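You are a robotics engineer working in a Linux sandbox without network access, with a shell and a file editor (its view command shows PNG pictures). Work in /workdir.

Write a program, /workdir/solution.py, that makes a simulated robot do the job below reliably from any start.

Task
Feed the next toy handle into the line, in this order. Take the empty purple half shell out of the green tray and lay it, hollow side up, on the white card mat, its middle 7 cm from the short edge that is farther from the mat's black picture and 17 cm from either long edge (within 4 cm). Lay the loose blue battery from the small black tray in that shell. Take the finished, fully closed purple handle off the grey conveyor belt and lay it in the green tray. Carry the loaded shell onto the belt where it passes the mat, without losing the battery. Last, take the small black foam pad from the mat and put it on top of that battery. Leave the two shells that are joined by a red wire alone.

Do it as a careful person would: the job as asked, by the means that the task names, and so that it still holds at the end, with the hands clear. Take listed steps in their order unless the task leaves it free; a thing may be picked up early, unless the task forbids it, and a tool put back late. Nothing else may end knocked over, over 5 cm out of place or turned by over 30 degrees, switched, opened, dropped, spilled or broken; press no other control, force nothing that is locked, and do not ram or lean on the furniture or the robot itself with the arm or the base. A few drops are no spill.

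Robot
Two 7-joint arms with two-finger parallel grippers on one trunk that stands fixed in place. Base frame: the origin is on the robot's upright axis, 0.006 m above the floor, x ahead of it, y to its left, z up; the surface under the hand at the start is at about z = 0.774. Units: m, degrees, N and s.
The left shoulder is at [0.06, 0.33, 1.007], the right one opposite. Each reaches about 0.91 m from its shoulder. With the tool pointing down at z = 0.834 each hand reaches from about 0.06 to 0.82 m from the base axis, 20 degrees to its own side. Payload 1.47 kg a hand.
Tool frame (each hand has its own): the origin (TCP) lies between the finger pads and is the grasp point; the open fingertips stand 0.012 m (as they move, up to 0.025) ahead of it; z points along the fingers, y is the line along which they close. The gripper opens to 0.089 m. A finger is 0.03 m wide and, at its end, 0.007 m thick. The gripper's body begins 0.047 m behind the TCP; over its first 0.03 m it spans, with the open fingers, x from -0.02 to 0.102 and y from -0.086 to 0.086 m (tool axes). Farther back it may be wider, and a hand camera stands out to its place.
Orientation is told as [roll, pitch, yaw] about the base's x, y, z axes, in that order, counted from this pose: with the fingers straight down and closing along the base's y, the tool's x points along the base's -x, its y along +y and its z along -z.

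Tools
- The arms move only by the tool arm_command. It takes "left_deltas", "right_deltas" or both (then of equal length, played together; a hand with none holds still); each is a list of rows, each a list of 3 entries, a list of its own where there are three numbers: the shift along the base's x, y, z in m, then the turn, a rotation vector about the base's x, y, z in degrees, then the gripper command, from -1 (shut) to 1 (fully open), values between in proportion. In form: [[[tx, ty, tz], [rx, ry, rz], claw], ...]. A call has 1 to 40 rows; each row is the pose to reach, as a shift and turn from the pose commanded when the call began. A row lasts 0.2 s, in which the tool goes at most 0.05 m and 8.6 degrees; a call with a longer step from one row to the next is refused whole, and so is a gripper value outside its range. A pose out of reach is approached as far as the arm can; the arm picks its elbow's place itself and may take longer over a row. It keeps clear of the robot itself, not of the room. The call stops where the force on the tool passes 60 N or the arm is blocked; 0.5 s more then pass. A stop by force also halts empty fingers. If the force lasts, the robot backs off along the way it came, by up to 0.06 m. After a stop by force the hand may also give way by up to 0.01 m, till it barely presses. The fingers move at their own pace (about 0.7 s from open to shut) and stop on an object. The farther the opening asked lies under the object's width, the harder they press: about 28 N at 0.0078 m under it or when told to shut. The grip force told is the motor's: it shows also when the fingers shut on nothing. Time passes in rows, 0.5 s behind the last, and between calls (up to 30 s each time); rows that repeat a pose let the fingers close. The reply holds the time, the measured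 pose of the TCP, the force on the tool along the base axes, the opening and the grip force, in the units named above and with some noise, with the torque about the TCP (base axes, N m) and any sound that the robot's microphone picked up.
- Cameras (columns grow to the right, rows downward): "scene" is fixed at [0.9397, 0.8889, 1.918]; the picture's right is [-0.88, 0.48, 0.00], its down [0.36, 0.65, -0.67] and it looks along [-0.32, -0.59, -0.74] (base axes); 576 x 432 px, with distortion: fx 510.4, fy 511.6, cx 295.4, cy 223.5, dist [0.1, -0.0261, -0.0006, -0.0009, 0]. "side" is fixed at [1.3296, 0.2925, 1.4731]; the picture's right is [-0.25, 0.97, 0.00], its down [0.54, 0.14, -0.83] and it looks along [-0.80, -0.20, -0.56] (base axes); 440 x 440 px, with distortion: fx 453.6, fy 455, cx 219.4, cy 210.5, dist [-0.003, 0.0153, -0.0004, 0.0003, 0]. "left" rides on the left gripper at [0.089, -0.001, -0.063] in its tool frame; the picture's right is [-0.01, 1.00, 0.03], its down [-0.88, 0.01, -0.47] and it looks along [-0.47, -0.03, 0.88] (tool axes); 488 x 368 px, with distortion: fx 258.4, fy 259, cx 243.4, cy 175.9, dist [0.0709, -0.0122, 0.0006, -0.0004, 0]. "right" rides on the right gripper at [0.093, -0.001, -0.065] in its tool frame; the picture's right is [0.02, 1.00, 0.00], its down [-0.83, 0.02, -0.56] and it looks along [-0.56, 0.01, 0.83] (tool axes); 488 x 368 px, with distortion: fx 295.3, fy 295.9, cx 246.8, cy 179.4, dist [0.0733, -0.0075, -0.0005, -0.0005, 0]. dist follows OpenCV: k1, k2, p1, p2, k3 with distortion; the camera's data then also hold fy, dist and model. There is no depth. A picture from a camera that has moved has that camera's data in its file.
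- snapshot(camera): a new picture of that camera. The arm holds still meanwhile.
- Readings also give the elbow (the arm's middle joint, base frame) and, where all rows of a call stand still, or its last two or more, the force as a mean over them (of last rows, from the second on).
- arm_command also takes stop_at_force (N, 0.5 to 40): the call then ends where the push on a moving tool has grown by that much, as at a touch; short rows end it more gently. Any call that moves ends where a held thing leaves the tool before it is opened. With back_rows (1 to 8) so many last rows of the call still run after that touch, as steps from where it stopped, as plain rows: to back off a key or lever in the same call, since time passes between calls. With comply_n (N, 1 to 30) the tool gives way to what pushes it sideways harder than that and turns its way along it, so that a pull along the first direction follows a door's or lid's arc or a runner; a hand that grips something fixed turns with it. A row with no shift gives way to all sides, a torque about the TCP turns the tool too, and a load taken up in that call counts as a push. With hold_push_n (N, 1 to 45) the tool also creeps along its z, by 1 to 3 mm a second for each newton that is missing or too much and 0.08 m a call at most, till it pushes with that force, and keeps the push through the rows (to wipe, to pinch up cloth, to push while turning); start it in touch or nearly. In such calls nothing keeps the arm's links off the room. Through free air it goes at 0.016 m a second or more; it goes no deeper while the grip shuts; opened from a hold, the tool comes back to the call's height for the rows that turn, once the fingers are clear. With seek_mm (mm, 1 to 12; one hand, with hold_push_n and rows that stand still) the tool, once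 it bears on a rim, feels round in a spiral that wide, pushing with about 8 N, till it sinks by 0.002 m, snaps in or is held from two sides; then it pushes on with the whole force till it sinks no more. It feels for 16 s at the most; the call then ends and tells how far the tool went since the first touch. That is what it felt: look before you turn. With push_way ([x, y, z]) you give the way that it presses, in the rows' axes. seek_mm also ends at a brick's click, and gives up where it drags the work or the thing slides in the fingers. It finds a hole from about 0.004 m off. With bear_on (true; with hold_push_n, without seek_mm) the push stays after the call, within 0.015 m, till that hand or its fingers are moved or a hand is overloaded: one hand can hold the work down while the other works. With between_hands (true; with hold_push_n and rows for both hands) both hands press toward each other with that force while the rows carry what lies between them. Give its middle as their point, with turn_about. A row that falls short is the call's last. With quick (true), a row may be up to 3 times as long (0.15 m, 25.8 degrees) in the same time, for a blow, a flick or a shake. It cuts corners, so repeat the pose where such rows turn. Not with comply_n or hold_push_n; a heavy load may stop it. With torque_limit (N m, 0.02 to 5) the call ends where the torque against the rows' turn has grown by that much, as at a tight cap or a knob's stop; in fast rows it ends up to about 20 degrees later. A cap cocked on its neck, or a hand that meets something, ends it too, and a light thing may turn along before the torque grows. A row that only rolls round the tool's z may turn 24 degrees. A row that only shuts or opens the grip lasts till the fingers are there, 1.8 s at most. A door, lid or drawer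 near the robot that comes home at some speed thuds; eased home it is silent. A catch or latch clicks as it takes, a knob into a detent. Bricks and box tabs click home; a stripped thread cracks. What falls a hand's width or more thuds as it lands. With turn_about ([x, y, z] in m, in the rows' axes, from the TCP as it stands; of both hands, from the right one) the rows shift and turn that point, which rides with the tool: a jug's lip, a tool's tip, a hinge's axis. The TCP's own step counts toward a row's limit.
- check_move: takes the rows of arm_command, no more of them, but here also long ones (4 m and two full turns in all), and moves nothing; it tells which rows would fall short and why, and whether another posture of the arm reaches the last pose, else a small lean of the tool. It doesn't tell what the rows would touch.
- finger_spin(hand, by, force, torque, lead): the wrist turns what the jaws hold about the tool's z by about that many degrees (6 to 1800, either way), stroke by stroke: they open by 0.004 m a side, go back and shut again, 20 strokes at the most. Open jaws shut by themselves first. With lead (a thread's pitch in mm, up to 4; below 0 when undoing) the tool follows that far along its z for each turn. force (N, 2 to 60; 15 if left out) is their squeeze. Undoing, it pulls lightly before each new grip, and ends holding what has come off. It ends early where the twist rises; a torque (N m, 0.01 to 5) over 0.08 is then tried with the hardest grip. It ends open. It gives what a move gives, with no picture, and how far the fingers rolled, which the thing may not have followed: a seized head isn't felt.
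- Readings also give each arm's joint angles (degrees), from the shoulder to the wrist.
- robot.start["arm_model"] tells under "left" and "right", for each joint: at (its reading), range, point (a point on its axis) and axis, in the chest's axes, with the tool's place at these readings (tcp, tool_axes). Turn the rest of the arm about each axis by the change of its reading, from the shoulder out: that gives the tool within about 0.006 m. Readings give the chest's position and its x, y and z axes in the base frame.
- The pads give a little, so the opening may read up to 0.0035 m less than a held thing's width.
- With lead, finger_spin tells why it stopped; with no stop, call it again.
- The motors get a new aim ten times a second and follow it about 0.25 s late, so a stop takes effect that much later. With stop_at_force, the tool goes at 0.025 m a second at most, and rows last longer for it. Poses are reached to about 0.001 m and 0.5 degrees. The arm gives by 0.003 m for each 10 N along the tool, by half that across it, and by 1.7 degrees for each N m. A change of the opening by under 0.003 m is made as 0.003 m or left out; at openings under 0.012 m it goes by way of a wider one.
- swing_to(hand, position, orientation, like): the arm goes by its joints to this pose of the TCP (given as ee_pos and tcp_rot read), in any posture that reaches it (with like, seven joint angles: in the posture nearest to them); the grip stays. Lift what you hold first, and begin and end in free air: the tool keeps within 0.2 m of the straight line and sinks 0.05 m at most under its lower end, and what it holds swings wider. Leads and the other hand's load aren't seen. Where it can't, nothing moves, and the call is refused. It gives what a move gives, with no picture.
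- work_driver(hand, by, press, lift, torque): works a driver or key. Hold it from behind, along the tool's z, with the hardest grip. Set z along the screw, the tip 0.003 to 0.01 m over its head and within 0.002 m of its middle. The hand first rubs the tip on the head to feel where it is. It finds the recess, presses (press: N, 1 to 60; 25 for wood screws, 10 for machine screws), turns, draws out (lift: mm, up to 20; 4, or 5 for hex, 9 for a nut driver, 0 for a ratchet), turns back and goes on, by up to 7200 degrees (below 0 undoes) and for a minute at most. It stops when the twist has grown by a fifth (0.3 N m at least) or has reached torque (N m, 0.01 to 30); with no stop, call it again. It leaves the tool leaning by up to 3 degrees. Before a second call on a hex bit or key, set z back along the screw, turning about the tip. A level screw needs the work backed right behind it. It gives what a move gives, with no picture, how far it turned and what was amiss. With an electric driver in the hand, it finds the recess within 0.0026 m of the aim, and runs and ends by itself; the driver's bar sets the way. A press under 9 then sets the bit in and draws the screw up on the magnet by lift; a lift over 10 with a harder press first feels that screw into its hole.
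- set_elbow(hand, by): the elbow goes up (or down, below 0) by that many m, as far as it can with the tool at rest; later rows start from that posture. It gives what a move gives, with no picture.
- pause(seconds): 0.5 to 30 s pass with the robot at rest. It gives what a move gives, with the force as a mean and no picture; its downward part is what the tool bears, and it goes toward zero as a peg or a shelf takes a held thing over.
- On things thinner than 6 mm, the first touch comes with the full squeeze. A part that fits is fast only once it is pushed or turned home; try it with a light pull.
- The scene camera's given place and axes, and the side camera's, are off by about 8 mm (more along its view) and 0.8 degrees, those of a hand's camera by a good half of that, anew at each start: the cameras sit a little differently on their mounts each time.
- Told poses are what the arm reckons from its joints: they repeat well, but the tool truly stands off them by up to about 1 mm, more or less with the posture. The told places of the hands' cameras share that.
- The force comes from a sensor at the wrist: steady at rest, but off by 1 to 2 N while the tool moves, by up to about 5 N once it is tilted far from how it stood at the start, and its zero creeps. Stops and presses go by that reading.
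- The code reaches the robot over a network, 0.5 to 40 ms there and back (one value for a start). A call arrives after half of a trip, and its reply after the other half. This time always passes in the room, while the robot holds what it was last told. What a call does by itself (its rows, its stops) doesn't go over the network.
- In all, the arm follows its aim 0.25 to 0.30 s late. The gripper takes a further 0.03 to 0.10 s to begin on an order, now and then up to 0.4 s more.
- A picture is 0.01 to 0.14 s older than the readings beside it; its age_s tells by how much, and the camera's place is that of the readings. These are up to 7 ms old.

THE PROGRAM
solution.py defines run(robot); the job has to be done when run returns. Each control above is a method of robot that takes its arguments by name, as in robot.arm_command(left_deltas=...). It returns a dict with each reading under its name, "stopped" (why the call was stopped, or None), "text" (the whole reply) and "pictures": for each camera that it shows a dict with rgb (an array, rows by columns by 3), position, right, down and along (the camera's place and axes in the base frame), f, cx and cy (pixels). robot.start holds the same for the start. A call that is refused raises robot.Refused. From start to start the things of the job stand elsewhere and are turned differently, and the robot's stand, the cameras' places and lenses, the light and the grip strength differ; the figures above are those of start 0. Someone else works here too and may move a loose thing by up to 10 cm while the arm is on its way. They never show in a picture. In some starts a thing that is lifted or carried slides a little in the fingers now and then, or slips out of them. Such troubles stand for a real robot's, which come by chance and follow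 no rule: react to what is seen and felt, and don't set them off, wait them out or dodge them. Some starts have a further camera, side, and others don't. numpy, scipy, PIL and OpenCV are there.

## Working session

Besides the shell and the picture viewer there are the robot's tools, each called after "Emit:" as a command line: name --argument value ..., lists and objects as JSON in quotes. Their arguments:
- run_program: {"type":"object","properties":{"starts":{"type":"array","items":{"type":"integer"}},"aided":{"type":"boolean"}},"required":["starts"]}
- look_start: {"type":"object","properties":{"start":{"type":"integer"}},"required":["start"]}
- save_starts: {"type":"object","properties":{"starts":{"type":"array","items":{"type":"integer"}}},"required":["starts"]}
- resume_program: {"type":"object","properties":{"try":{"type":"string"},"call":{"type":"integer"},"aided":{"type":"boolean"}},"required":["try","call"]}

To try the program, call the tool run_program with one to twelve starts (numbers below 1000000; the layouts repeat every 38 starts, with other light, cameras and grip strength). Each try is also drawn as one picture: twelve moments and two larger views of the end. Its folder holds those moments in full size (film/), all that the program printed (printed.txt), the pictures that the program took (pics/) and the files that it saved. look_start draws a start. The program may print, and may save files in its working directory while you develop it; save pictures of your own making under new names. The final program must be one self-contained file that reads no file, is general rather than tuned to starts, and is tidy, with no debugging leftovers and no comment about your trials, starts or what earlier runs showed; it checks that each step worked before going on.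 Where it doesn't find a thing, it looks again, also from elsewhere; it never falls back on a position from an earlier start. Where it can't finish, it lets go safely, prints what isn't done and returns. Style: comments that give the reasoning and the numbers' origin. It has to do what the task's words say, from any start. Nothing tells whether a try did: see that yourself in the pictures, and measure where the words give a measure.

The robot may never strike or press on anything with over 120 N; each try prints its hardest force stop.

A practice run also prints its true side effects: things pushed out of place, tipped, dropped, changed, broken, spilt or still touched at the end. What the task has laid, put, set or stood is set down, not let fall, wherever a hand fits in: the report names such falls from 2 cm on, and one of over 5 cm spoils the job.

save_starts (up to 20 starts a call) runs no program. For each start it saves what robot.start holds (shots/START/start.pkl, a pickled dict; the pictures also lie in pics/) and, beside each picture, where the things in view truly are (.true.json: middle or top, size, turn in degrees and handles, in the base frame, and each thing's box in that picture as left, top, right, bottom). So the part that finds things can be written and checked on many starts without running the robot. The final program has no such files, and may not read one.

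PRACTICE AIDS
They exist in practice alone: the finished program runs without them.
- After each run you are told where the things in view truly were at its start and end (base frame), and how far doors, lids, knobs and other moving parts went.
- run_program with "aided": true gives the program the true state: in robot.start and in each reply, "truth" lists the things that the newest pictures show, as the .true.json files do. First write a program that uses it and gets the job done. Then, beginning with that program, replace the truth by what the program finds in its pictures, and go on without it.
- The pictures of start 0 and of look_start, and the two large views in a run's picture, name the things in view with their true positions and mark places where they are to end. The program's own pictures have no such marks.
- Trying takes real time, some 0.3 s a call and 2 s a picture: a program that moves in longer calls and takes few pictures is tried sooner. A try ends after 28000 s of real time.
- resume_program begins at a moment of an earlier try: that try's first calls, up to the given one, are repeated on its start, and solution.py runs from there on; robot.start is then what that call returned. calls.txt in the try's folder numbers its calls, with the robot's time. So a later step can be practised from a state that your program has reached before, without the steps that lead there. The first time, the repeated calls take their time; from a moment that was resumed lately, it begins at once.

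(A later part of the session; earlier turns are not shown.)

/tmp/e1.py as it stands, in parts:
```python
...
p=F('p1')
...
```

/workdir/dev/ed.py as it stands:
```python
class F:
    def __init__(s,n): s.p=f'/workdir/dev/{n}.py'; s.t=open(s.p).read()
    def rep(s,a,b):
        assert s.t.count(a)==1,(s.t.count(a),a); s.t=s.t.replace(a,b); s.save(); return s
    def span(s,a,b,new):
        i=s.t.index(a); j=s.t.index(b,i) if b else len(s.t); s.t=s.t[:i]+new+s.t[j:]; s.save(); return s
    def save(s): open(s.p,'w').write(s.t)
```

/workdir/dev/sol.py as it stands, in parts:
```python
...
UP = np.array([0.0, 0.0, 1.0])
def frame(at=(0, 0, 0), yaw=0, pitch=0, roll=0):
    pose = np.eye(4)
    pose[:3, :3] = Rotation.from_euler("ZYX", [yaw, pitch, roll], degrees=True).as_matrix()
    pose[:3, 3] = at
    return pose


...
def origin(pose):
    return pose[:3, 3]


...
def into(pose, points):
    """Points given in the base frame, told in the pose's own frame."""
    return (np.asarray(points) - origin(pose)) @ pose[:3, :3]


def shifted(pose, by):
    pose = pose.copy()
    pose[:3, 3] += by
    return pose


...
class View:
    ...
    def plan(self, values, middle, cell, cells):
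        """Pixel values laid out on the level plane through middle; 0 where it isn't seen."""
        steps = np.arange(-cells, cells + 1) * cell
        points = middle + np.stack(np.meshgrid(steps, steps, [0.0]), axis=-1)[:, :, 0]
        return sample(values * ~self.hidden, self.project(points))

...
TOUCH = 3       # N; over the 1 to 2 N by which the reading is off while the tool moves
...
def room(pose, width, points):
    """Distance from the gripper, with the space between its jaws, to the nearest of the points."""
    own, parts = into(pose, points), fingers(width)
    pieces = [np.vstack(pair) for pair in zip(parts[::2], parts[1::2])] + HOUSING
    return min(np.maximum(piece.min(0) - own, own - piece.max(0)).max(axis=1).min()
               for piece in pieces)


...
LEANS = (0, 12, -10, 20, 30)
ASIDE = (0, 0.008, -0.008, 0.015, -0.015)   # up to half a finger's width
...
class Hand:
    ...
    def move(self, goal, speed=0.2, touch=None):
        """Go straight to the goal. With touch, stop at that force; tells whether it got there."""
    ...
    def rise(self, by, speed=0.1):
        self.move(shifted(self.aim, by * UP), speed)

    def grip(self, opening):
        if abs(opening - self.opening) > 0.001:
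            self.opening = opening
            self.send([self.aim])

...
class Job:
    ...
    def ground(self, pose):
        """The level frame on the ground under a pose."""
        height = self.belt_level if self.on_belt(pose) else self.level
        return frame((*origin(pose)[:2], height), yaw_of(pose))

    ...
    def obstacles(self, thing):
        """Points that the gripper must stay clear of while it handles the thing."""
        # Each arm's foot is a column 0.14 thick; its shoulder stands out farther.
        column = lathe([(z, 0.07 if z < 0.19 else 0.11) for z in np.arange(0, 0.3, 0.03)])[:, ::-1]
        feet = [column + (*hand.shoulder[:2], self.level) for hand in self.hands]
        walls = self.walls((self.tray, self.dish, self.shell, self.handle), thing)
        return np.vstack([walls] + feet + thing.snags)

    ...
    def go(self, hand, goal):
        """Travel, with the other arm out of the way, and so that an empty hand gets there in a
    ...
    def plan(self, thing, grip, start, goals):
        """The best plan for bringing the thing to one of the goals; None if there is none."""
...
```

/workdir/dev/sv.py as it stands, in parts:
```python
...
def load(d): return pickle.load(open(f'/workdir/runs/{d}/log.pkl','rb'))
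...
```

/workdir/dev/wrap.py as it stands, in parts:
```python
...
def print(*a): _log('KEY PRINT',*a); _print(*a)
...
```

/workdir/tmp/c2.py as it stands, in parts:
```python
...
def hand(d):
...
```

```bash
cd /workdir && python3 - <<'E'
import json,glob,numpy as np,collections
for f in sorted(glob.glob('runs/043*/cyc.txt')):
    C=[json.loads(l) for l in open(f)]
    print(f[14:18],C[0]['k'],C[-1]['k'],C[-1]['t'],C[-1]['top'],''.join('X' if c['w']<.011 else '.' for c in C))
E
grep -n "snap 1[0-9]\|topple" runs/043_start7629/log.txt | head -12; n=$(grep -n "take/hover" runs/043_start7629/log.txt | head -1 | cut -d: -f1); dev/lg 043_start7629 $n,$((n+14))
```

```text
7602 5 91 1504 11.4 .X..X.........X...X.....X.X...X......X.X.....X........XXX......X.......XXX..X.XX.X.....
7622 0 111 1513 10.3 ..XXX.X.XX.....XX....X...X..X.....XX......X.......XXX..X.X.....X....X..X...X........................X....XX.....
7626 1 98 1514 10.3 ....XX.......X.X.....XX.XX.XX.....XX............X....X..XXX..........XX.XX..X...XX.X...X...XX.....
7629 1 76 1257 13.4 ....X.....X..XX..............................X.......X..X.......X..X....XX.
72:snap 10 right find/look
75:snap 11 right find/spot_pad/look
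83:snap 12 left take/hover
107:KEY topple 0.0104086398650024
327:KEY topple 0.0104086398650024
358:KEY topple 0.014408639865002404
370:KEY topple 0.014408639865002404
382:KEY topple 0.014408639865002404
394:KEY topple 0.014408639865002404
406:KEY topple 0.014408639865002404
snap 12 left take/hover
 block 1 .39 [.427 .36 ] .31 [.434 .322] .30 [.402 .327]
 l 97.4 n 2 [.425 .3615 .8561] [110 0 0] w .0275 .1 F [.2 -.3 .1] 
 l 98.4 n 2 [.4255 .3616 .8518] [110 0 0] w .0275 .0 F [.1 -.3 .1] 
 l 101.0 n 10 [.4253 .3613 .811] [110 0 0] w .0275 .0 F [.3 .0 .3] T 
 l 102.1 n 2 [.4253 .3613 .8111] [110 0 0] w .0122 1.3 F [.2 .0 .4] 
 l 103.5 n 4 [.4251 .361 .8537] [110 0 0] w .0122 1.6 F [.2 -.1 .0] 
 l 107.1 n 15 [.4014 .0755 .8533] [4 0 0] w .0122 1.4 F [.0 .1 .1] 
 l 108.0 n 2 [.4015 .0754 .8312] [4 0 0] w .0122 1.8 F [.3 -.2 .0] 
 l 111.1 n 13 [.4029 .0759 .809] [4 0 0] w .0122 1.6 F [-.2 .3 1.7] T TOUCH
 l 112.1 n 2 [.4025 .076 .8106] [4 0 0] w .0122 .8 F [.1 .0 .0] 
 l 113.2 n 2 [.4025 .076 .8106] [4 0 0] w .0221 .1 F [.0 .1 -.2] 
 l 114.8 n 5 [.4031 .0759 .8409] [4 0 0] w .0221 .0 F [.1 .0 -.3] 
 l 116.0 n 3 [.4028 .0757 .8609] [4 0 0] w .0221 .1 F [.0 .1 -.2] 
 l 117.2 n 2 [.4028 .0757 .8609] [4 0 0] w .0301 .0 F [.0 .1 -.3] 
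```

```bash
cd /workdir/dev && python3 - <<'E'
from ed import F
F('p3').rep('''        plan.thing.pose, plan.hand.load = plan.goal @ plan.thing.lying, None
        plan.hand.grip(plan.grip.loose)
        plan.hand.rise(0.03, 0.04)
''','''        thing, grip, hand = plan[:3]
        thing.pose, hand.load = plan.goal @ thing.lying, None
        hand.grip(grip.loose)
        if thing is self.pad and room(hand.aim, FOAM_FREE, self.obstacles(thing)) > 0:
            hand.grip(FOAM_FREE)
        hand.rise(0.03, 0.04)
''').rep('''        """Lower the load at its goal until it is felt to bear, and let go."""
        pose = plan.goal @ plan.held
        self.go(plan.hand, shifted(pose, 0.02 * UP))
        plan.hand.move(shifted(pose, -0.007 * UP), 0.012, TOUCH)
        if plan.thing is self.pad:
            plan.hand.rise(0.002)   # pressed foam would jump
''','''        """Lower the load at its goal until it is felt to bear, and let go. Foam that is pressed
        hard enough to be felt would jump, so it goes just to the ground."""
        pose, depth = plan.goal @ plan.held, 0 if plan.thing is self.pad else 0.007
        self.go(plan.hand, shifted(pose, 0.02 * UP))
        plan.hand.move(shifted(pose, -depth * UP), 0.012, TOUCH)
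''')
F('p2').rep('''shifts=ASIDE, leans=LEANS, turn=90)
''','''shifts=ASIDE, leans=LEANS, turn=90)
FOAM_FREE = 0.055   # foam caught on the fingertips' corners stretches to 0.04, then comes off
''')
E
cd ..; dev/mk wrap; awk 'length>100' dev/sol.py; python3 -m pyflakes dev/sol.py 2>&1 | head; grep -n -i "trial\|start [0-9]\|earlier\|debug\|todo\|run [0-9]" dev/sol.py
```

```text
1285 dev/sol.py
python3.13: No module named pyflakes
```

Emit:
run_program --starts '[7602,11401,11404,11407,11410,11413,11416,11419,11423,11433]'

```text
start 7602: the program ran to its end; ended at 285 s after 184 calls; force stops 0; side effects: none; picture: runs/044_start7602/film.png
truly, at the start (base frame, m): spare back shell middle [0.422, -0.211, 0.795], turned -87.0 degrees; card mat top [0.382, 0.271, 0.787], turned -86.0 degrees; spare battery middle [0.409, -0.038, 0.794], turned -117.0 degrees; finished handle number eleven middle [0.723, 0.138, 0.801], turned -46.0 degrees; shell tray top [0.411, -0.271, 0.787], turned -87.0 degrees; conveyor belt top [0.709, 0.237, 0.784], turned -88.0 degrees; foam pad middle [0.422, 0.365, 0.792]; toy handle number one power button middle [0.412, 0.199, 0.81], slid to -0.0 (shut 0.0, open 0.001); toy handle number one mode button middle [0.397, 0.197, 0.809], slid to -0.0 (shut 0.0, open 0.001); toy handle number one plus button middle [0.384, 0.195, 0.808], slid to -0.0 (shut 0.0, open 0.001); toy handle number one minus button middle [0.37, 0.194, 0.808], slid to -0.0 (shut 0.0, open 0.001); front shell middle [0.39, 0.196, 0.798], turned -83.0 degrees; battery middle [0.403, 0.243, 0.798], turned -79.0 degrees; battery lead middle [0.365, 0.216, 0.797]; toy handle number one middle [0.391, 0.24, 0.794], turned -79.0 degrees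; wire tool rest middle [0.449, -0.123, 0.812], turned -83.0 degrees
truly, at the end (base frame, m): spare back shell middle [0.708, 0.242, 0.792], turned -176.0 degrees; card mat top [0.382, 0.271, 0.787], turned -86.0 degrees; spare battery middle [0.708, 0.231, 0.793], turned -177.0 degrees; finished handle number eleven middle [0.417, -0.271, 0.804], turned -87.0 degrees; shell tray top [0.411, -0.271, 0.787], turned -87.0 degrees; conveyor belt top [0.709, 0.237, 0.784], turned -88.0 degrees; foam pad middle [0.71, 0.228, 0.806]; crumpled wad of tape middle [0.243, 0.537, 0.838], turned -16.0 degrees; main switch middle [0.443, -0.623, 0.858], turned to 45.0 degrees (shut -45.0, open 45.0); direction switch middle [0.441, -0.573, 0.858], turned to -30.0 degrees (shut -30.0, open 30.0); round parts dish middle [0.368, 0.785, 0.843], turned -88.0 degrees; foam tray middle [0.376, 0.663, 0.811], turned -85.0 degrees; speed dial middle [0.439, -0.524, 0.858], turned to 0.0 degrees (shut -90.0, open 90.0); stop button middle [0.437, -0.469, 0.853], slid to -0.0 (shut 0.0, open 0.004); reset button middle [0.489, -0.502, 0.853], slid to -0.0 (shut 0.0, open 0.004); start button middle [0.436, -0.429, 0.853], slid to -0.0 (shut 0.0, open 0.004)
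truly, parts that move: toy handle number one power button slides from 0 (shut) to 1 (open) mm: -0 at the start, -0 to -0 on the way, -0 at the end; toy handle number one mode button slides from 0 (shut) to 1 (open) mm: -0 at the start, -0 to -0 on the way, -0 at the end; toy handle number one plus button slides from 0 (shut) to 1 (open) mm: -0 at the start, -0 to -0 on the way, -0 at the end; toy handle number one minus button slides from 0 (shut) to 1 (open) mm: -0 at the start, -0 to -0 on the way, -0 at the end; start button slides from 0 (shut) to 4 (open) mm: -0 at the start, -0 to -0 on the way, -0 at the end; stop button slides from 0 (shut) to 4 (open) mm: -0 at the start, -0 to -0 on the way, -0 at the end; reset button slides from 0 (shut) to 4 (open) mm: -0 at the start, -0 to -0 on the way, -0 at the end; speed dial turns from -90 (shut) to 90 (open) degrees: 0 at the start, 0 to 0 on the way, 0 at the end
All steps are done.

start 11401: the program ran to its end; ended at 280 s after 184 calls; force stops 0; side effects: none; picture: runs/044_start11401/film.png
truly, at the start (base frame, m): spare back shell middle [0.475, -0.294, 0.794], turned -101.0 degrees; card mat top [0.418, 0.208, 0.786], turned -92.0 degrees; spare battery middle [0.395, -0.103, 0.794], turned 101.0 degrees; finished handle number eleven middle [0.762, 0.05, 0.801], turned -66.0 degrees; shell tray top [0.449, -0.349, 0.786], turned -101.0 degrees; conveyor belt top [0.74, 0.142, 0.784], turned -94.0 degrees; foam pad middle [0.467, 0.298, 0.792]; wire tool rest middle [0.439, -0.193, 0.811], turned -92.0 degrees; toy handle number one power button middle [0.441, 0.133, 0.809], slid to -0.0 (shut 0.0, open 0.001); toy handle number one mode button middle [0.425, 0.133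, 0.808], slid to -0.0 (shut 0.0, open 0.001); toy handle number one plus button middle [0.412, 0.133, 0.808], slid to -0.0 (shut 0.0, open 0.001); toy handle number one minus button middle [0.399, 0.132, 0.807], slid to -0.0 (shut 0.0, open 0.001); front shell middle [0.418, 0.133, 0.798], turned -89.0 degrees; small parts tray middle [0.425, -0.108, 0.794], turned -94.0 degrees; battery middle [0.436, 0.178, 0.797], turned -85.0 degrees; battery lead middle [0.396, 0.155, 0.796]
truly, at the end (base frame, m): spare back shell middle [0.728, 0.248, 0.791], turned -2.0 degrees; card mat top [0.418, 0.208, 0.786], turned -92.0 degrees; spare battery middle [0.729, 0.258, 0.793], turned 178.0 degrees; finished handle number eleven middle [0.453, -0.349, 0.804], turned -101.0 degrees; shell tray top [0.449, -0.348, 0.786], turned -101.0 degrees; conveyor belt top [0.74, 0.142, 0.784], turned -94.0 degrees; foam pad middle [0.727, 0.261, 0.805]; direction switch middle [0.394, -0.638, 0.857], turned to -30.0 degrees (shut -30.0, open 30.0); main switch middle [0.391, -0.688, 0.857], turned to 45.0 degrees (shut -45.0, open 45.0); speed dial middle [0.397, -0.588, 0.857], turned to 0.0 degrees (shut -90.0, open 90.0); emergency stop knob middle [0.442, -0.686, 0.868], slid to 0.0 (shut 0.0, open 0.008); stop button middle [0.4, -0.533, 0.852], slid to -0.0 (shut 0.0, open 0.004); crumpled wad of tape middle [0.306, 0.487, 0.837], turned -22.0 degrees; reset button middle [0.449, -0.572, 0.852], slid to -0.0 (shut 0.0, open 0.004); start button middle [0.403, -0.494, 0.852], slid to -0.0 (shut 0.0, open 0.004); round parts dish middle [0.454, 0.721, 0.843], turned -94.0 degrees
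truly, parts that move: toy handle number one power button slides from 0 (shut) to 1 (open) mm: -0 at the start, -0 to -0 on the way, -0 at the end; toy handle number one mode button slides from 0 (shut) to 1 (open) mm: -0 at the start, -0 to -0 on the way, -0 at the end; toy handle number one plus button slides from 0 (shut) to 1 (open) mm: -0 at the start, -0 to -0 on the way, -0 at the end; toy handle number one minus button slides from 0 (shut) to 1 (open) mm: -0 at the start, -0 to -0 on the way, -0 at the end; start button slides from 0 (shut) to 4 (open) mm: -0 at the start, -0 to -0 on the way, -0 at the end; stop button slides from 0 (shut) to 4 (open) mm: -0 at the start, -0 to -0 on the way, -0 at the end; direction switch turns from -30 (shut) to 30 (open) degrees: -30 at the start, -30 to -30 on the way, -30 at the end; main switch turns from -45 (shut) to 45 (open) degrees: 45 at the start, 45 to 45 on the way, 45 at the end
All steps are done.

start 11404: the program ran to its end; ended at 287 s after 185 calls; force stops 0; side effects: none; picture: runs/044_start11404/film.png
truly, at the start (base frame, m): spare back shell middle [0.385, -0.39, 0.784], turned 97.0 degrees; card mat top [0.37, 0.213, 0.776], turned -88.0 degrees; spare battery middle [0.376, -0.096, 0.784], turned -96.0 degrees; finished handle number eleven middle [0.72, 0.061, 0.791], turned -69.0 degrees; shell tray top [0.392, -0.33, 0.777], turned 97.0 degrees; conveyor belt top [0.696, 0.17, 0.774], turned -90.0 degrees; foam pad middle [0.413, 0.306, 0.782]; shell tray middle [0.392, -0.33, 0.797], turned 97.0 degrees; wire tool rest middle [0.413, -0.183, 0.801], turned -88.0 degrees; start button middle [0.403, -0.488, 0.842], slid to -0.0 (shut 0.0, open 0.004);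 stop button middle [0.403, -0.528, 0.842], slid to -0.0 (shut 0.0, open 0.004); small parts tray middle [0.394, -0.103, 0.784], turned -95.0 degrees; toy handle number one power button middle [0.397, 0.14, 0.799], slid to -0.0 (shut 0.0, open 0.001); reset button middle [0.455, -0.562, 0.842], slid to -0.0 (shut 0.0, open 0.004); front shell middle [0.375, 0.138, 0.788], turned -85.0 degrees; finished handle number eleven minus button middle [0.701, 0.053, 0.807], slid to -0.0 (shut 0.0, open 0.001)
truly, at the end (base frame, m): spare back shell middle [0.695, 0.175, 0.781], turned -178.0 degrees; card mat top [0.37, 0.213, 0.776], turned -88.0 degrees; spare battery middle [0.696, 0.165, 0.783], turned 3.0 degrees; finished handle number eleven middle [0.383, -0.327, 0.794], turned -110.0 degrees; shell tray top [0.392, -0.331, 0.777], turned 98.0 degrees; conveyor belt top [0.696, 0.17, 0.774], turned -90.0 degrees; foam pad middle [0.698, 0.16, 0.796]; direction switch middle [0.404, -0.633, 0.848], turned to -30.0 degrees (shut -30.0, open 30.0); main switch middle [0.404, -0.683, 0.848], turned to 45.0 degrees (shut -45.0, open 45.0); speed dial middle [0.404, -0.583, 0.848], turned to 0.0 degrees (shut -90.0, open 90.0); round parts dish middle [0.37, 0.727, 0.833], turned -90.0 degrees; emergency stop knob middle [0.455, -0.677, 0.858], slid to 0.0 (shut 0.0, open 0.008); stop button middle [0.403, -0.528, 0.842], slid to -0.0 (shut 0.0, open 0.004); foam tray middle [0.375, 0.605, 0.8], turned -86.0 degrees; crumpled wad of tape middle [0.239, 0.483, 0.828], turned -18.0 degrees; reset button middle [0.455, -0.562, 0.842], slid to -0.0 (shut 0.0, open 0.004)
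truly, parts that move: start button slides from 0 (shut) to 4 (open) mm: -0 at the start, -0 to -0 on the way, -0 at the end; stop button slides from 0 (shut) to 4 (open) mm: -0 at the start, -0 to -0 on the way, -0 at the end; toy handle number one power button slides from 0 (shut) to 1 (open) mm: -0 at the start, -0 to -0 on the way, -0 at the end; reset button slides from 0 (shut) to 4 (open) mm: -0 at the start, -0 to -0 on the way, -0 at the end; finished handle number eleven minus button slides from 0 (shut) to 1 (open) mm: -0 at the start, -0 to -0 on the way, -0 at the end; direction switch turns from -30 (shut) to 30 (open) degrees: -30 at the start, -30 to -30 on the way, -30 at the end; main switch turns from -45 (shut) to 45 (open) degrees: 45 at the start, 45 to 45 on the way, 45 at the end; speed dial turns from -90 (shut) to 90 (open) degrees: 0 at the start, 0 to 0 on the way, 0 at the end
All steps are done.

start 11407: the program ran to its end; ended at 271 s after 180 calls; force stops 0; side effects: none; picture: runs/044_start11407/film.png
truly, at the start (base frame, m): spare back shell middle [0.538, -0.27, 0.798], turned -96.0 degrees; card mat top [0.432, 0.226, 0.79], turned -86.0 degrees; spare battery middle [0.44, -0.077, 0.798], turned 102.0 degrees; finished handle number eleven middle [0.776, 0.09, 0.805], turned -56.0 degrees; shell tray top [0.518, -0.327, 0.791], turned -96.0 degrees; conveyor belt top [0.759, 0.194, 0.788], turned -88.0 degrees; foam pad middle [0.472, 0.321, 0.796]; toy handle number one mode button middle [0.447, 0.153, 0.812], slid to -0.0 (shut 0.0, open 0.001); toy handle number one plus button middle [0.434, 0.151, 0.812], slid to -0.0 (shut 0.0, open 0.001); toy handle number one power button middle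 [0.462, 0.155, 0.813], slid to -0.0 (shut 0.0, open 0.001); toy handle number one minus button middle [0.421, 0.149, 0.811], slid to -0.0 (shut 0.0, open 0.001); front shell middle [0.44, 0.152, 0.802], turned -83.0 degrees; battery lead middle [0.416, 0.171, 0.8]; battery middle [0.453, 0.198, 0.802], turned -79.0 degrees; toy handle number one middle [0.441, 0.196, 0.798], turned -79.0 degrees; wire tool rest middle [0.489, -0.168, 0.815], turned -86.0 degrees
truly, at the end (base frame, m): spare back shell middle [0.729, 0.298, 0.795], turned -176.0 degrees; card mat top [0.432, 0.226, 0.79], turned -86.0 degrees; spare battery middle [0.73, 0.288, 0.797], turned 4.0 degrees; finished handle number eleven middle [0.522, -0.327, 0.808], turned -96.0 degrees; shell tray top [0.518, -0.327, 0.791], turned -96.0 degrees; conveyor belt top [0.759, 0.194, 0.788], turned -88.0 degrees; foam pad middle [0.731, 0.281, 0.809]; round parts dish middle [0.415, 0.74, 0.847], turned -88.0 degrees; crumpled wad of tape middle [0.291, 0.492, 0.841], turned -16.0 degrees; foam tray middle [0.424, 0.618, 0.814], turned -84.0 degrees; speed dial middle [0.494, -0.568, 0.861], turned to 0.0 degrees (shut -90.0, open 90.0); stop button middle [0.491, -0.513, 0.856], slid to -0.0 (shut 0.0, open 0.004); flat strip of tape middle [0.294, 0.464, 0.791], turned -103.0 degrees; start button middle [0.49, -0.473, 0.856], slid to -0.0 (shut 0.0, open 0.004); reset button middle [0.544, -0.546, 0.856], slid to -0.0 (shut 0.0, open 0.004); foam tray middle [0.401, 0.869, 0.814], turned -85.0 degrees
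truly, parts that move: toy handle number one mode button slides from 0 (shut) to 1 (open) mm: -0 at the start, -0 to -0 on the way, -0 at the end; toy handle number one plus button slides from 0 (shut) to 1 (open) mm: -0 at the start, -0 to -0 on the way, -0 at the end; toy handle number one power button slides from 0 (shut) to 1 (open) mm: -0 at the start, -0 to -0 on the way, -0 at the end; toy handle number one minus button slides from 0 (shut) to 1 (open) mm: -0 at the start, -0 to -0 on the way, -0 at the end; start button slides from 0 (shut) to 4 (open) mm: -0 at the start, -0 to -0 on the way, -0 at the end; stop button slides from 0 (shut) to 4 (open) mm: -0 at the start, -0 to -0 on the way, -0 at the end; speed dial turns from -90 (shut) to 90 (open) degrees: 0 at the start, 0 to 0 on the way, 0 at the end; reset button slides from 0 (shut) to 4 (open) mm: -0 at the start, -0 to -0 on the way, -0 at the end
All steps are done.

start 11410: the program ran to its end; ended at 284 s after 183 calls; force stops 0; side effects: none; picture: runs/044_start11410/film.png
truly, at the start (base frame, m): spare back shell middle [0.471, -0.284, 0.79], turned 87.0 degrees; card mat top [0.381, 0.309, 0.782], turned -83.0 degrees; spare battery middle [0.408, 0.017, 0.79], turned 103.0 degrees; finished handle number eleven middle [0.74, 0.204, 0.797], turned -53.0 degrees; shell tray top [0.489, -0.226, 0.782], turned 87.0 degrees; conveyor belt top [0.709, 0.294, 0.78], turned -85.0 degrees; foam pad middle [0.415, 0.406, 0.788]; toy handle number one power button middle [0.414, 0.24, 0.805], slid to -0.0 (shut 0.0, open 0.001); toy handle number one mode button middle [0.399, 0.237, 0.804], slid to -0.0 (shut 0.0, open 0.001); front shell middle [0.392, 0.236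, 0.794], turned -80.0 degrees; battery middle [0.403, 0.283, 0.793], turned -76.0 degrees; toy handle number one middle [0.391, 0.28, 0.79], turned -76.0 degrees; wire tool rest middle [0.458, -0.082, 0.807], turned -83.0 degrees; small parts tray middle [0.438, 0.005, 0.79], turned -82.0 degrees; shell tray middle [0.489, -0.226, 0.803], turned 87.0 degrees; finished handle number eleven minus button middle [0.724, 0.192, 0.813], slid to -0.0 (shut 0.0, open 0.001)
truly, at the end (base frame, m): spare back shell middle [0.707, 0.301, 0.787], turned 8.0 degrees; card mat top [0.381, 0.309, 0.782], turned -83.0 degrees; spare battery middle [0.705, 0.314, 0.789], turned 7.0 degrees; finished handle number eleven middle [0.492, -0.227, 0.8], turned -92.0 degrees; shell tray top [0.489, -0.226, 0.782], turned 87.0 degrees; conveyor belt top [0.709, 0.294, 0.78], turned -85.0 degrees; foam pad middle [0.703, 0.315, 0.801]; crumpled wad of tape middle [0.227, 0.568, 0.833], turned -13.0 degrees; foam tray middle [0.353, 0.701, 0.806], turned -82.0 degrees; round parts dish middle [0.337, 0.822, 0.839], turned -85.0 degrees; flat strip of tape middle [0.231, 0.54, 0.783], turned -100.0 degrees; main switch middle [0.492, -0.58, 0.853], turned to 45.0 degrees (shut -45.0, open 45.0); direction switch middle [0.487, -0.53, 0.853], turned to -30.0 degrees (shut -30.0, open 30.0); speed dial middle [0.483, -0.48, 0.853], turned to 0.0 degrees (shut -90.0, open 90.0); emergency stop knob middle [0.542, -0.57, 0.864], slid to 0.0 (shut 0.0, open 0.008); padded hammer middle [0.41, 0.507, 0.799], turned 5.0 degrees
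truly, parts that move: toy handle number one power button slides from 0 (shut) to 1 (open) mm: -0 at the start, -0 to -0 on the way, -0 at the end; toy handle number one mode button slides from 0 (shut) to 1 (open) mm: -0 at the start, -0 to -0 on the way, -0 at the end; finished handle number eleven minus button slides from 0 (shut) to 1 (open) mm: -0 at the start, -0 to -0 on the way, -0 at the end; start button slides from 0 (shut) to 4 (open) mm: -0 at the start, -0 to -0 on the way, -0 at the end; stop button slides from 0 (shut) to 4 (open) mm: -0 at the start, -0 to -0 on the way, -0 at the end; reset button slides from 0 (shut) to 4 (open) mm: -0 at the start, -0 to -0 on the way, -0 at the end; main switch turns from -45 (shut) to 45 (open) degrees: 45 at the start, 45 to 45 on the way, 45 at the end; direction switch turns from -30 (shut) to 30 (open) degrees: -30 at the start, -30 to -30 on the way, -30 at the end
All steps are done.

start 11413: the program ran to its end; ended at 293 s after 187 calls; force stops 0; side effects: none; picture: runs/044_start11413/film.png
truly, at the start (base frame, m): spare back shell middle [0.289, -0.279, 0.791], turned -82.0 degrees; card mat top [0.4, 0.229, 0.783], turned -91.0 degrees; spare battery middle [0.372, -0.077, 0.791], turned -75.0 degrees; finished handle number eleven middle [0.725, 0.063, 0.798], turned -45.0 degrees; shell tray top [0.283, -0.339, 0.783], turned -82.0 degrees; conveyor belt top [0.722, 0.166, 0.781], turned -93.0 degrees; foam pad middle [0.448, 0.319, 0.789]; toy handle number one power button middle [0.423, 0.155, 0.806], slid to -0.0 (shut 0.0, open 0.001); toy handle number one mode button middle [0.407, 0.154, 0.805], slid to -0.0 (shut 0.0, open 0.001); toy handle number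 one plus button middle [0.394, 0.154, 0.805], slid to -0.0 (shut 0.0, open 0.001); toy handle number one minus button middle [0.381, 0.153, 0.804], slid to -0.0 (shut 0.0, open 0.001); front shell middle [0.4, 0.154, 0.795], turned -88.0 degrees; battery middle [0.417, 0.199, 0.794], turned -84.0 degrees; battery lead middle [0.378, 0.176, 0.793]; toy handle number one middle [0.405, 0.198, 0.791], turned -84.0 degrees; wire tool rest middle [0.428, -0.178, 0.808], turned -89.0 degrees
truly, at the end (base frame, m): spare back shell middle [0.723, 0.221, 0.788], turned -1.0 degrees; card mat top [0.4, 0.229, 0.783], turned -91.0 degrees; spare battery middle [0.722, 0.234, 0.79], turned -1.0 degrees; finished handle number eleven middle [0.283, -0.34, 0.801], turned 126.0 degrees; shell tray top [0.283, -0.339, 0.783], turned -82.0 degrees; conveyor belt top [0.722, 0.166, 0.781], turned -93.0 degrees; foam pad middle [0.721, 0.237, 0.803]; main switch middle [0.38, -0.667, 0.854], turned to 45.0 degrees (shut -45.0, open 45.0); direction switch middle [0.383, -0.617, 0.854], turned to -30.0 degrees (shut -30.0, open 30.0); speed dial middle [0.385, -0.568, 0.854], turned to 0.0 degrees (shut -90.0, open 90.0); emergency stop knob middle [0.431, -0.665, 0.865], slid to 0.0 (shut 0.0, open 0.008); crumpled wad of tape middle [0.285, 0.507, 0.834], turned -21.0 degrees; stop button middle [0.388, -0.513, 0.849], slid to -0.0 (shut 0.0, open 0.004); reset button middle [0.437, -0.55, 0.849], slid to -0.0 (shut 0.0, open 0.004); round parts dish middle [0.431, 0.742, 0.84], turned -93.0 degrees; start button middle [0.39, -0.473, 0.849], slid to -0.0 (shut 0.0, open 0.004)
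truly, parts that move: toy handle number one power button slides from 0 (shut) to 1 (open) mm: -0 at the start, -0 to -0 on the way, -0 at the end; toy handle number one mode button slides from 0 (shut) to 1 (open) mm: -0 at the start, -0 to -0 on the way, -0 at the end; toy handle number one plus button slides from 0 (shut) to 1 (open) mm: -0 at the start, -0 to -0 on the way, -0 at the end; toy handle number one minus button slides from 0 (shut) to 1 (open) mm: -0 at the start, -0 to -0 on the way, -0 at the end; start button slides from 0 (shut) to 4 (open) mm: -0 at the start, -0 to -0 on the way, -0 at the end; stop button slides from 0 (shut) to 4 (open) mm: -0 at the start, -0 to -0 on the way, -0 at the end; main switch turns from -45 (shut) to 45 (open) degrees: 45 at the start, 45 to 45 on the way, 45 at the end; direction switch turns from -30 (shut) to 30 (open) degrees: -30 at the start, -30 to -30 on the way, -30 at the end
All steps are done.

start 11416: the program ran to its end; ended at 286 s after 184 calls; force stops 0; side effects: none; picture: runs/044_start11416/film.png
truly, at the start (base frame, m): spare back shell middle [0.349, -0.279, 0.791], turned -78.0 degrees; card mat top [0.404, 0.238, 0.784], turned -87.0 degrees; spare battery middle [0.395, -0.069, 0.791], turned 108.0 degrees; finished handle number eleven middle [0.743, 0.111, 0.798], turned -45.0 degrees; shell tray top [0.347, -0.339, 0.784], turned -78.0 degrees; conveyor belt top [0.731, 0.201, 0.781], turned -88.0 degrees; foam pad middle [0.445, 0.332, 0.789]; toy handle number one power button middle [0.433, 0.166, 0.806], slid to -0.0 (shut 0.0, open 0.001); toy handle number one mode button middle [0.418, 0.164, 0.806], slid to -0.0 (shut 0.0, open 0.001); toy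 handle number one plus button middle [0.405, 0.163, 0.805], slid to -0.0 (shut 0.0, open 0.001); toy handle number one minus button middle [0.391, 0.161, 0.805], slid to -0.0 (shut 0.0, open 0.001); front shell middle [0.411, 0.164, 0.795], turned -84.0 degrees; wire tool rest middle [0.452, -0.163, 0.809], turned -78.0 degrees; battery lead middle [0.387, 0.184, 0.793]; battery middle [0.424, 0.21, 0.795], turned -80.0 degrees; toy handle number one middle [0.412, 0.208, 0.791], turned -80.0 degrees
truly, at the end (base frame, m): spare back shell middle [0.722, 0.208, 0.788], turned 3.0 degrees; card mat top [0.404, 0.238, 0.784], turned -87.0 degrees; spare battery middle [0.721, 0.218, 0.79], turned -177.0 degrees; finished handle number eleven middle [0.352, -0.341, 0.801], turned -106.0 degrees; shell tray top [0.347, -0.339, 0.784], turned -78.0 degrees; conveyor belt top [0.731, 0.201, 0.781], turned -88.0 degrees; foam pad middle [0.719, 0.221, 0.803]; crumpled wad of tape middle [0.268, 0.506, 0.835], turned -16.0 degrees; round parts dish middle [0.395, 0.752, 0.84], turned -88.0 degrees; direction switch middle [0.454, -0.607, 0.855], turned to -30.0 degrees (shut -30.0, open 30.0); speed dial middle [0.453, -0.557, 0.855], turned to 0.0 degrees (shut -90.0, open 90.0); foam tray middle [0.402, 0.63, 0.807], turned -85.0 degrees; stop button middle [0.451, -0.502, 0.85], slid to -0.0 (shut 0.0, open 0.004); reset button middle [0.503, -0.535, 0.85], slid to -0.0 (shut 0.0, open 0.004); start button middle [0.45, -0.462, 0.85], slid to -0.0 (shut 0.0, open 0.004); foam tray middle [0.383, 0.881, 0.807], turned -86.0 degrees
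truly, parts that move: toy handle number one power button slides from 0 (shut) to 1 (open) mm: -0 at the start, -0 to -0 on the way, -0 at the end; toy handle number one mode button slides from 0 (shut) to 1 (open) mm: -0 at the start, -0 to -0 on the way, -0 at the end; toy handle number one plus button slides from 0 (shut) to 1 (open) mm: -0 at the start, -0 to -0 on the way, -0 at the end; toy handle number one minus button slides from 0 (shut) to 1 (open) mm: -0 at the start, -0 to -0 on the way, -0 at the end; start button slides from 0 (shut) to 4 (open) mm: -0 at the start, -0 to -0 on the way, -0 at the end; stop button slides from 0 (shut) to 4 (open) mm: -0 at the start, -0 to -0 on the way, -0 at the end; reset button slides from 0 (shut) to 4 (open) mm: -0 at the start, -0 to -0 on the way, -0 at the end; speed dial turns from -90 (shut) to 90 (open) degrees: 0 at the start, 0 to 0 on the way, 0 at the end
All steps are done.

start 11419: the program ran to its end; ended at 300 s after 187 calls; force stops 0; side effects: none; picture: runs/044_start11419/film.png
truly, at the start (base frame, m): spare back shell middle [0.364, -0.333, 0.785], turned 92.0 degrees; card mat top [0.494, 0.296, 0.777], turned -93.0 degrees; spare battery middle [0.466, -0.02, 0.785], turned 87.0 degrees; finished handle number eleven middle [0.842, 0.12, 0.792], turned -63.0 degrees; shell tray top [0.376, -0.274, 0.777], turned 92.0 degrees; conveyor belt top [0.814, 0.221, 0.775], turned -95.0 degrees; foam pad middle [0.545, 0.384, 0.783]; wire tool rest middle [0.503, -0.106, 0.802], turned -85.0 degrees; shell tray middle [0.376, -0.274, 0.798], turned 92.0 degrees; toy handle number one minus button middle [0.472, 0.221, 0.798], slid to -0.0 (shut 0.0, open 0.001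); toy handle number one plus button middle [0.485, 0.221, 0.799], slid to -0.0 (shut 0.0, open 0.001); small parts tray middle [0.486, -0.024, 0.785], turned -88.0 degrees; toy handle number one mode button middle [0.498, 0.221, 0.799], slid to -0.0 (shut 0.0, open 0.001); toy handle number one power button middle [0.514, 0.221, 0.8], slid to -0.0 (shut 0.0, open 0.001); front shell middle [0.491, 0.221, 0.789], turned -90.0 degrees; battery lead middle [0.47, 0.243, 0.787]
truly, at the end (base frame, m): spare back shell middle [0.786, 0.229, 0.782], turned -93.0 degrees; card mat top [0.494, 0.296, 0.777], turned -93.0 degrees; spare battery middle [0.797, 0.229, 0.784], turned 87.0 degrees; finished handle number eleven middle [0.38, -0.274, 0.795], turned -88.0 degrees; shell tray top [0.376, -0.274, 0.777], turned 92.0 degrees; conveyor belt top [0.814, 0.221, 0.775], turned -95.0 degrees; foam pad middle [0.802, 0.229, 0.796]; crumpled wad of tape middle [0.389, 0.578, 0.828], turned -23.0 degrees; direction switch middle [0.446, -0.549, 0.848], turned to -30.0 degrees (shut -30.0, open 30.0); speed dial middle [0.45, -0.5, 0.848], turned to 0.0 degrees (shut -90.0, open 90.0); flat strip of tape middle [0.388, 0.549, 0.778], turned -110.0 degrees; stop button middle [0.455, -0.445, 0.843], slid to -0.0 (shut 0.0, open 0.004); reset button middle [0.503, -0.484, 0.843], slid to -0.0 (shut 0.0, open 0.004); foam tray middle [0.537, 0.685, 0.801], turned -92.0 degrees; start button middle [0.458, -0.405, 0.843], slid to -0.0 (shut 0.0, open 0.004); round parts dish middle [0.544, 0.807, 0.834], turned -95.0 degrees
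truly, parts that move: toy handle number one minus button slides from 0 (shut) to 1 (open) mm: -0 at the start, -0 to -0 on the way, -0 at the end; toy handle number one plus button slides from 0 (shut) to 1 (open) mm: -0 at the start, -0 to -0 on the way, -0 at the end; toy handle number one mode button slides from 0 (shut) to 1 (open) mm: -0 at the start, -0 to -0 on the way, -0 at the end; toy handle number one power button slides from 0 (shut) to 1 (open) mm: -0 at the start, -0 to -0 on the way, -0 at the end; start button slides from 0 (shut) to 4 (open) mm: -0 at the start, -0 to -0 on the way, -0 at the end; stop button slides from 0 (shut) to 4 (open) mm: -0 at the start, -0 to -0 on the way, -0 at the end; reset button slides from 0 (shut) to 4 (open) mm: -0 at the start, -0 to -0 on the way, -0 at the end; speed dial turns from -90 (shut) to 90 (open) degrees: 0 at the start, 0 to 0 on the way, 0 at the end
All steps are done.

start 11423: the program ran to its end; ended at 285 s after 184 calls; force stops 0; side effects: none; picture: runs/044_start11423/film.png
truly, at the start (base frame, m): spare back shell middle [0.4, -0.263, 0.793], turned -102.0 degrees; card mat top [0.428, 0.23, 0.785], turned -92.0 degrees; spare battery middle [0.409, -0.089, 0.793], turned 81.0 degrees; finished handle number eleven middle [0.754, 0.05, 0.8], turned -81.0 degrees; shell tray top [0.374, -0.317, 0.785], turned -102.0 degrees; conveyor belt top [0.749, 0.16, 0.783], turned -94.0 degrees; foam pad middle [0.478, 0.32, 0.791]; wire tool rest middle [0.438, -0.168, 0.81], turned -92.0 degrees; shell tray middle [0.374, -0.317, 0.806], turned -102.0 degrees; small parts tray middle [0.432, -0.091, 0.793], turned -93.0 degrees; toy handle number one minus button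 middle [0.407, 0.155, 0.806], slid to -0.0 (shut 0.0, open 0.001); toy handle number one plus button middle [0.42, 0.156, 0.807], slid to -0.0 (shut 0.0, open 0.001); toy handle number one mode button middle [0.434, 0.156, 0.807], slid to -0.0 (shut 0.0, open 0.001); toy handle number one power button middle [0.449, 0.156, 0.808], slid to -0.0 (shut 0.0, open 0.001); front shell middle [0.427, 0.156, 0.797], turned -89.0 degrees; battery lead middle [0.405, 0.178, 0.795]
truly, at the end (base frame, m): spare back shell middle [0.727, 0.219, 0.79], turned -3.0 degrees; card mat top [0.428, 0.23, 0.785], turned -92.0 degrees; spare battery middle [0.728, 0.232, 0.792], turned 177.0 degrees; finished handle number eleven middle [0.377, -0.324, 0.803], turned -102.0 degrees; shell tray top [0.374, -0.317, 0.785], turned -102.0 degrees; conveyor belt top [0.749, 0.16, 0.783], turned -94.0 degrees; foam pad middle [0.725, 0.232, 0.805]; main switch middle [0.388, -0.665, 0.856], turned to 45.0 degrees (shut -45.0, open 45.0); direction switch middle [0.392, -0.615, 0.856], turned to -30.0 degrees (shut -30.0, open 30.0); speed dial middle [0.395, -0.565, 0.856], turned to 0.0 degrees (shut -90.0, open 90.0); emergency stop knob middle [0.439, -0.664, 0.867], slid to 0.0 (shut 0.0, open 0.008); crumpled wad of tape middle [0.319, 0.511, 0.836], turned -22.0 degrees; stop button middle [0.4, -0.51, 0.851], slid to -0.0 (shut 0.0, open 0.004); reset button middle [0.448, -0.549, 0.851], slid to -0.0 (shut 0.0, open 0.004); start button middle [0.403, -0.47, 0.851], slid to -0.0 (shut 0.0, open 0.004); round parts dish middle [0.471, 0.743, 0.842], turned -94.0 degrees
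truly, parts that move: toy handle number one minus button slides from 0 (shut) to 1 (open) mm: -0 at the start, -0 to -0 on the way, -0 at the end; toy handle number one plus button slides from 0 (shut) to 1 (open) mm: -0 at the start, -0 to -0 on the way, -0 at the end; toy handle number one mode button slides from 0 (shut) to 1 (open) mm: -0 at the start, -0 to -0 on the way, -0 at the end; toy handle number one power button slides from 0 (shut) to 1 (open) mm: -0 at the start, -0 to -0 on the way, -0 at the end; start button slides from 0 (shut) to 4 (open) mm: -0 at the start, -0 to -0 on the way, -0 at the end; stop button slides from 0 (shut) to 4 (open) mm: -0 at the start, -0 to -0 on the way, -0 at the end; main switch turns from -45 (shut) to 45 (open) degrees: 45 at the start, 45 to 45 on the way, 45 at the end; direction switch turns from -30 (shut) to 30 (open) degrees: -30 at the start, -30 to -30 on the way, -30 at the end
All steps are done.

start 11433: the program ran to its end; ended at 288 s after 184 calls; force stops 0; side effects: none; picture: runs/044_start11433/film.png
truly, at the start (base frame, m): spare back shell middle [0.349, -0.348, 0.799], turned 88.0 degrees; card mat top [0.426, 0.268, 0.791], turned -91.0 degrees; spare battery middle [0.407, -0.04, 0.798], turned -76.0 degrees; finished handle number eleven middle [0.762, 0.114, 0.805], turned -59.0 degrees; shell tray top [0.365, -0.29, 0.791], turned 88.0 degrees; conveyor belt top [0.748, 0.204, 0.788], turned -93.0 degrees; foam pad middle [0.474, 0.359, 0.796]; wire tool rest middle [0.45, -0.134, 0.816], turned -98.0 degrees; toy handle number one power button middle [0.448, 0.194, 0.814], slid to -0.0 (shut 0.0, open 0.001); toy handle number one mode button middle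 [0.433, 0.194, 0.813], slid to -0.0 (shut 0.0, open 0.001); toy handle number one plus button middle [0.42, 0.193, 0.812], slid to -0.0 (shut 0.0, open 0.001); toy handle number one minus button middle [0.406, 0.193, 0.812], slid to -0.0 (shut 0.0, open 0.001); front shell middle [0.426, 0.193, 0.802], turned -88.0 degrees; battery lead middle [0.404, 0.215, 0.801]; battery middle [0.443, 0.238, 0.802], turned -84.0 degrees; shell tray middle [0.365, -0.29, 0.812], turned 88.0 degrees
truly, at the end (base frame, m): spare back shell middle [0.725, 0.21, 0.796], turned 179.0 degrees; card mat top [0.426, 0.268, 0.791], turned -91.0 degrees; spare battery middle [0.725, 0.199, 0.797], turned 179.0 degrees; finished handle number eleven middle [0.37, -0.248, 0.808], turned 96.0 degrees; shell tray top [0.365, -0.29, 0.791], turned 88.0 degrees; conveyor belt top [0.748, 0.204, 0.788], turned -93.0 degrees; foam pad middle [0.727, 0.193, 0.81]; main switch middle [0.401, -0.628, 0.862], turned to 45.0 degrees (shut -45.0, open 45.0); crumpled wad of tape middle [0.312, 0.547, 0.842], turned -21.0 degrees; direction switch middle [0.404, -0.578, 0.862], turned to -30.0 degrees (shut -30.0, open 30.0); emergency stop knob middle [0.452, -0.626, 0.872], slid to 0.0 (shut 0.0, open 0.008); speed dial middle [0.407, -0.528, 0.862], turned to 0.0 degrees (shut -90.0, open 90.0); flat strip of tape middle [0.312, 0.519, 0.791], turned -108.0 degrees; stop button middle [0.41, -0.473, 0.857], slid to -0.0 (shut 0.0, open 0.004); reset button middle [0.459, -0.511, 0.857], slid to -0.0 (shut 0.0, open 0.004); foam tray middle [0.457, 0.659, 0.815], turned -90.0 degrees
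truly, parts that move: toy handle number one power button slides from 0 (shut) to 1 (open) mm: -0 at the start, -0 to -0 on the way, -0 at the end; toy handle number one mode button slides from 0 (shut) to 1 (open) mm: -0 at the start, -0 to -0 on the way, -0 at the end; toy handle number one plus button slides from 0 (shut) to 1 (open) mm: -0 at the start, -0 to -0 on the way, -0 at the end; toy handle number one minus button slides from 0 (shut) to 1 (open) mm: -0 at the start, -0 to -0 on the way, -0 at the end; start button slides from 0 (shut) to 4 (open) mm: -0 at the start, -0 to -0 on the way, -0 at the end; stop button slides from 0 (shut) to 4 (open) mm: -0 at the start, -0 to -0 on the way, -0 at the end; reset button slides from 0 (shut) to 4 (open) mm: -0 at the start, -0 to -0 on the way, -0 at the end; main switch turns from -45 (shut) to 45 (open) degrees: 45 at the start, 45 to 45 on the way, 45 at the end
All steps are done.
```

```bash
cd /workdir; dev/mk; dev/key 044; for d in runs/044*; do echo $d $(grep LIES $d/log.txt | tail -2 | tr -s ' ' | sed 's/array//g'); done
```

```text
1285 dev/sol.py
== 044_start11401: survey:T@66 shell_to_:T@114 battery_t:T@154 handle_to:T@183 shell_to_:T@236 pad_to_ba:T@274 stand_bac:T@280 
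== 044_start11404: survey:T@68 shell_to_:T@115 battery_t:T@155 handle_to:T@194 shell_to_:T@244 pad_to_ba:T@281 stand_bac:T@287 
== 044_start11407: survey:T@66 shell_to_:T@109 battery_t:T@150 handle_to:T@178 shell_to_:T@229 pad_to_ba:T@265 stand_bac:T@271 
== 044_start11410: survey:T@69 shell_to_:T@115 battery_t:T@157 handle_to:T@196 shell_to_:T@241 pad_to_ba:T@278 stand_bac:T@284 
== 044_start11413: survey:T@67 shell_to_:T@123 battery_t:T@164 handle_to:T@198 shell_to_:T@250 pad_to_ba:T@287 stand_bac:T@293 
== 044_start11416: survey:T@67 shell_to_:T@113 battery_t:T@154 handle_to:T@194 shell_to_:T@242 pad_to_ba:T@280 stand_bac:T@286 
== 044_start11419: survey:T@67 shell_to_:T@131 battery_t:T@171 handle_to:T@203 shell_to_:T@251 pad_to_ba:T@293 stand_bac:T@300 
== 044_start11423: survey:T@68 shell_to_:T@116 battery_t:T@157 handle_to:T@196 shell_to_:T@242 pad_to_ba:T@279 stand_bac:T@285 
== 044_start11433: survey:T@67 shell_to_:T@127 battery_t:T@168 handle_to:T@197 shell_to_:T@243 pad_to_ba:T@282 stand_bac:T@288 
== 044_start7602: survey:T@67 shell_to_:T@114 battery_t:T@155 handle_to:T@195 shell_to_:T@241 pad_to_ba:T@279 stand_bac:T@284 
runs/044_start11401 LIES battery_in_shell (([ 9.2, -0.5, -10. ]), ([-0.1, 2. , -0. ])) LIES pad_on_shell (([12.7, 1.3, 5. ]), ([-0. , 0.1, 0.9]))
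runs/044_start11404 LIES battery_in_shell (([ 9.9, 0.3, -10.7]), ([ 0.1, 1.5, -0. ])) LIES pad_on_shell (([15.3, 2.7, 5.1]), ([ 0.6, 0.6, -2.4]))
runs/044_start11407 LIES battery_in_shell (([ 9.4, 0.3, -10.7]), ([ 0. , 2.1, -0. ])) LIES pad_on_shell (([16.2, 2.2, 5. ]), ([0.9, 0.2, 3.5]))
runs/044_start11410 LIES battery_in_shell (([11.9, -0.2, -9.9]), ([-0. , 2.4, -0. ])) LIES pad_on_shell (([14.2, 0.9, 5.1]), ([11.6, -0.1, 1.9]))
runs/044_start11413 LIES battery_in_shell (([12.1, -0. , -7.4]), ([0.1, 2. , 0. ])) LIES pad_on_shell (([15.9, 1.9, 5. ]), ([-1.3, -0. , -0.4]))
runs/044_start11416 LIES battery_in_shell (([ 9.2, 0. , -6.3]), ([-0., 3., 0.])) LIES pad_on_shell (([12.4, 2. , 5. ]), ([-1.1, 0. , -0.1]))
runs/044_start11419 LIES battery_in_shell (([10.2, 0. , -5.4]), ([ 0. , 1.9, -0. ])) LIES pad_on_shell (([14.6, -1. , 5. ]), ([-0.5, 0.6, -6.8]))
runs/044_start11423 LIES battery_in_shell (([12.5, -0.2, -9.9]), ([-0. , 2.7, -0. ])) LIES pad_on_shell (([12.5, 2.1, 5. ]), ([-8.5, 0. , -3.4]))
runs/044_start11433 LIES battery_in_shell (([10.8, 0.4, -9.9]), ([ 0.2, 1.2, -0. ])) LIES pad_on_shell (([16.5, 2.3, 5.1]), ([ 0.7, -0.1, -2.4]))
runs/044_start7602 LIES battery_in_shell (([ 10.9, 0.4, -10.1]), ([-0.2, -0.6, 0. ])) LIES pad_on_shell (([14.5, 2.4, 5.1]), ([-0.2, 0.2, -3. ]))
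```

```bash
cd /workdir && python3 - <<'E'
import pickle,numpy as np,sys,ast,collections
sys.path.insert(0,'dev'); from sol import *
M={7602:(.382,.271,-86),11401:(.418,.208,-92),11404:(.37,.213,-88),11407:(.432,.226,-86),11410:(.381,.309,-83),11413:(.4,.229,-91),11416:(.404,.238,-87),11419:(.494,.296,-93),11423:(.428,.23,-92),11433:(.426,.268,-91)}
for s,(x,y,a) in M.items():
    S=pickle.load(open(f'runs/044_start{s}/state_handle_to_tray.pkl','rb'))['poses']['shell']; p=into(frame((x,y,0),a+180),origin(S))
    print(s,'from short edge %.1f cm, from long edges %.1f / %.1f'%((p[0]+.26)*100,(.17+p[1])*100,(.17-p[1])*100))
src=open('solution.py').read(); T=ast.parse(src); use=collections.Counter()
for n in ast.walk(T):
    if isinstance(n,ast.Name) and isinstance(n.ctx,ast.Load): use[n.id]+=1
    if isinstance(n,ast.Attribute) and isinstance(n.ctx,ast.Load): use[n.attr]+=1
D={n.name for n in ast.walk(T) if isinstance(n,(ast.FunctionDef,ast.ClassDef))}|{n.id for n in ast.walk(T) if isinstance(n,ast.Name) and isinstance(n.ctx,ast.Store)}|{n.attr for n in ast.walk(T) if isinstance(n,ast.Attribute) and isinstance(n.ctx,ast.Store)}|{(a.asname or a.name) for n in ast.walk(T) if isinstance(n,(ast.Import,ast.ImportFrom)) for a in n.names}
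print('unused',[d for d in D if not use[d]]); print('open(' in src,'truth' in src,'pickle' in src,src==open('dev/sol.py').read(),max(map(len,src.splitlines())))
E
grep -n "print(" solution.py
```

```text
7602 from short edge 7.0 cm, from long edges 16.8 / 17.2
11401 from short edge 6.8 cm, from long edges 16.9 / 17.1
11404 from short edge 7.0 cm, from long edges 16.6 / 17.4
11407 from short edge 6.9 cm, from long edges 16.7 / 17.3
11410 from short edge 7.0 cm, from long edges 16.8 / 17.2
11413 from short edge 6.9 cm, from long edges 16.9 / 17.1
11416 from short edge 6.7 cm, from long edges 17.0 / 17.0
11419 from short edge 6.7 cm, from long edges 16.4 / 17.6
11423 from short edge 7.0 cm, from long edges 17.1 / 16.9
11433 from short edge 7.0 cm, from long edges 17.0 / 17.0
unused ['__init__', 'run', '_']
False False False True 100
1261:            print("While getting clear:", trouble)
1269:                print("Trying again:", trouble)
1285:    print("Not done: " + "; ".join(words for words, _ in steps) if steps else "All steps are done.")
```

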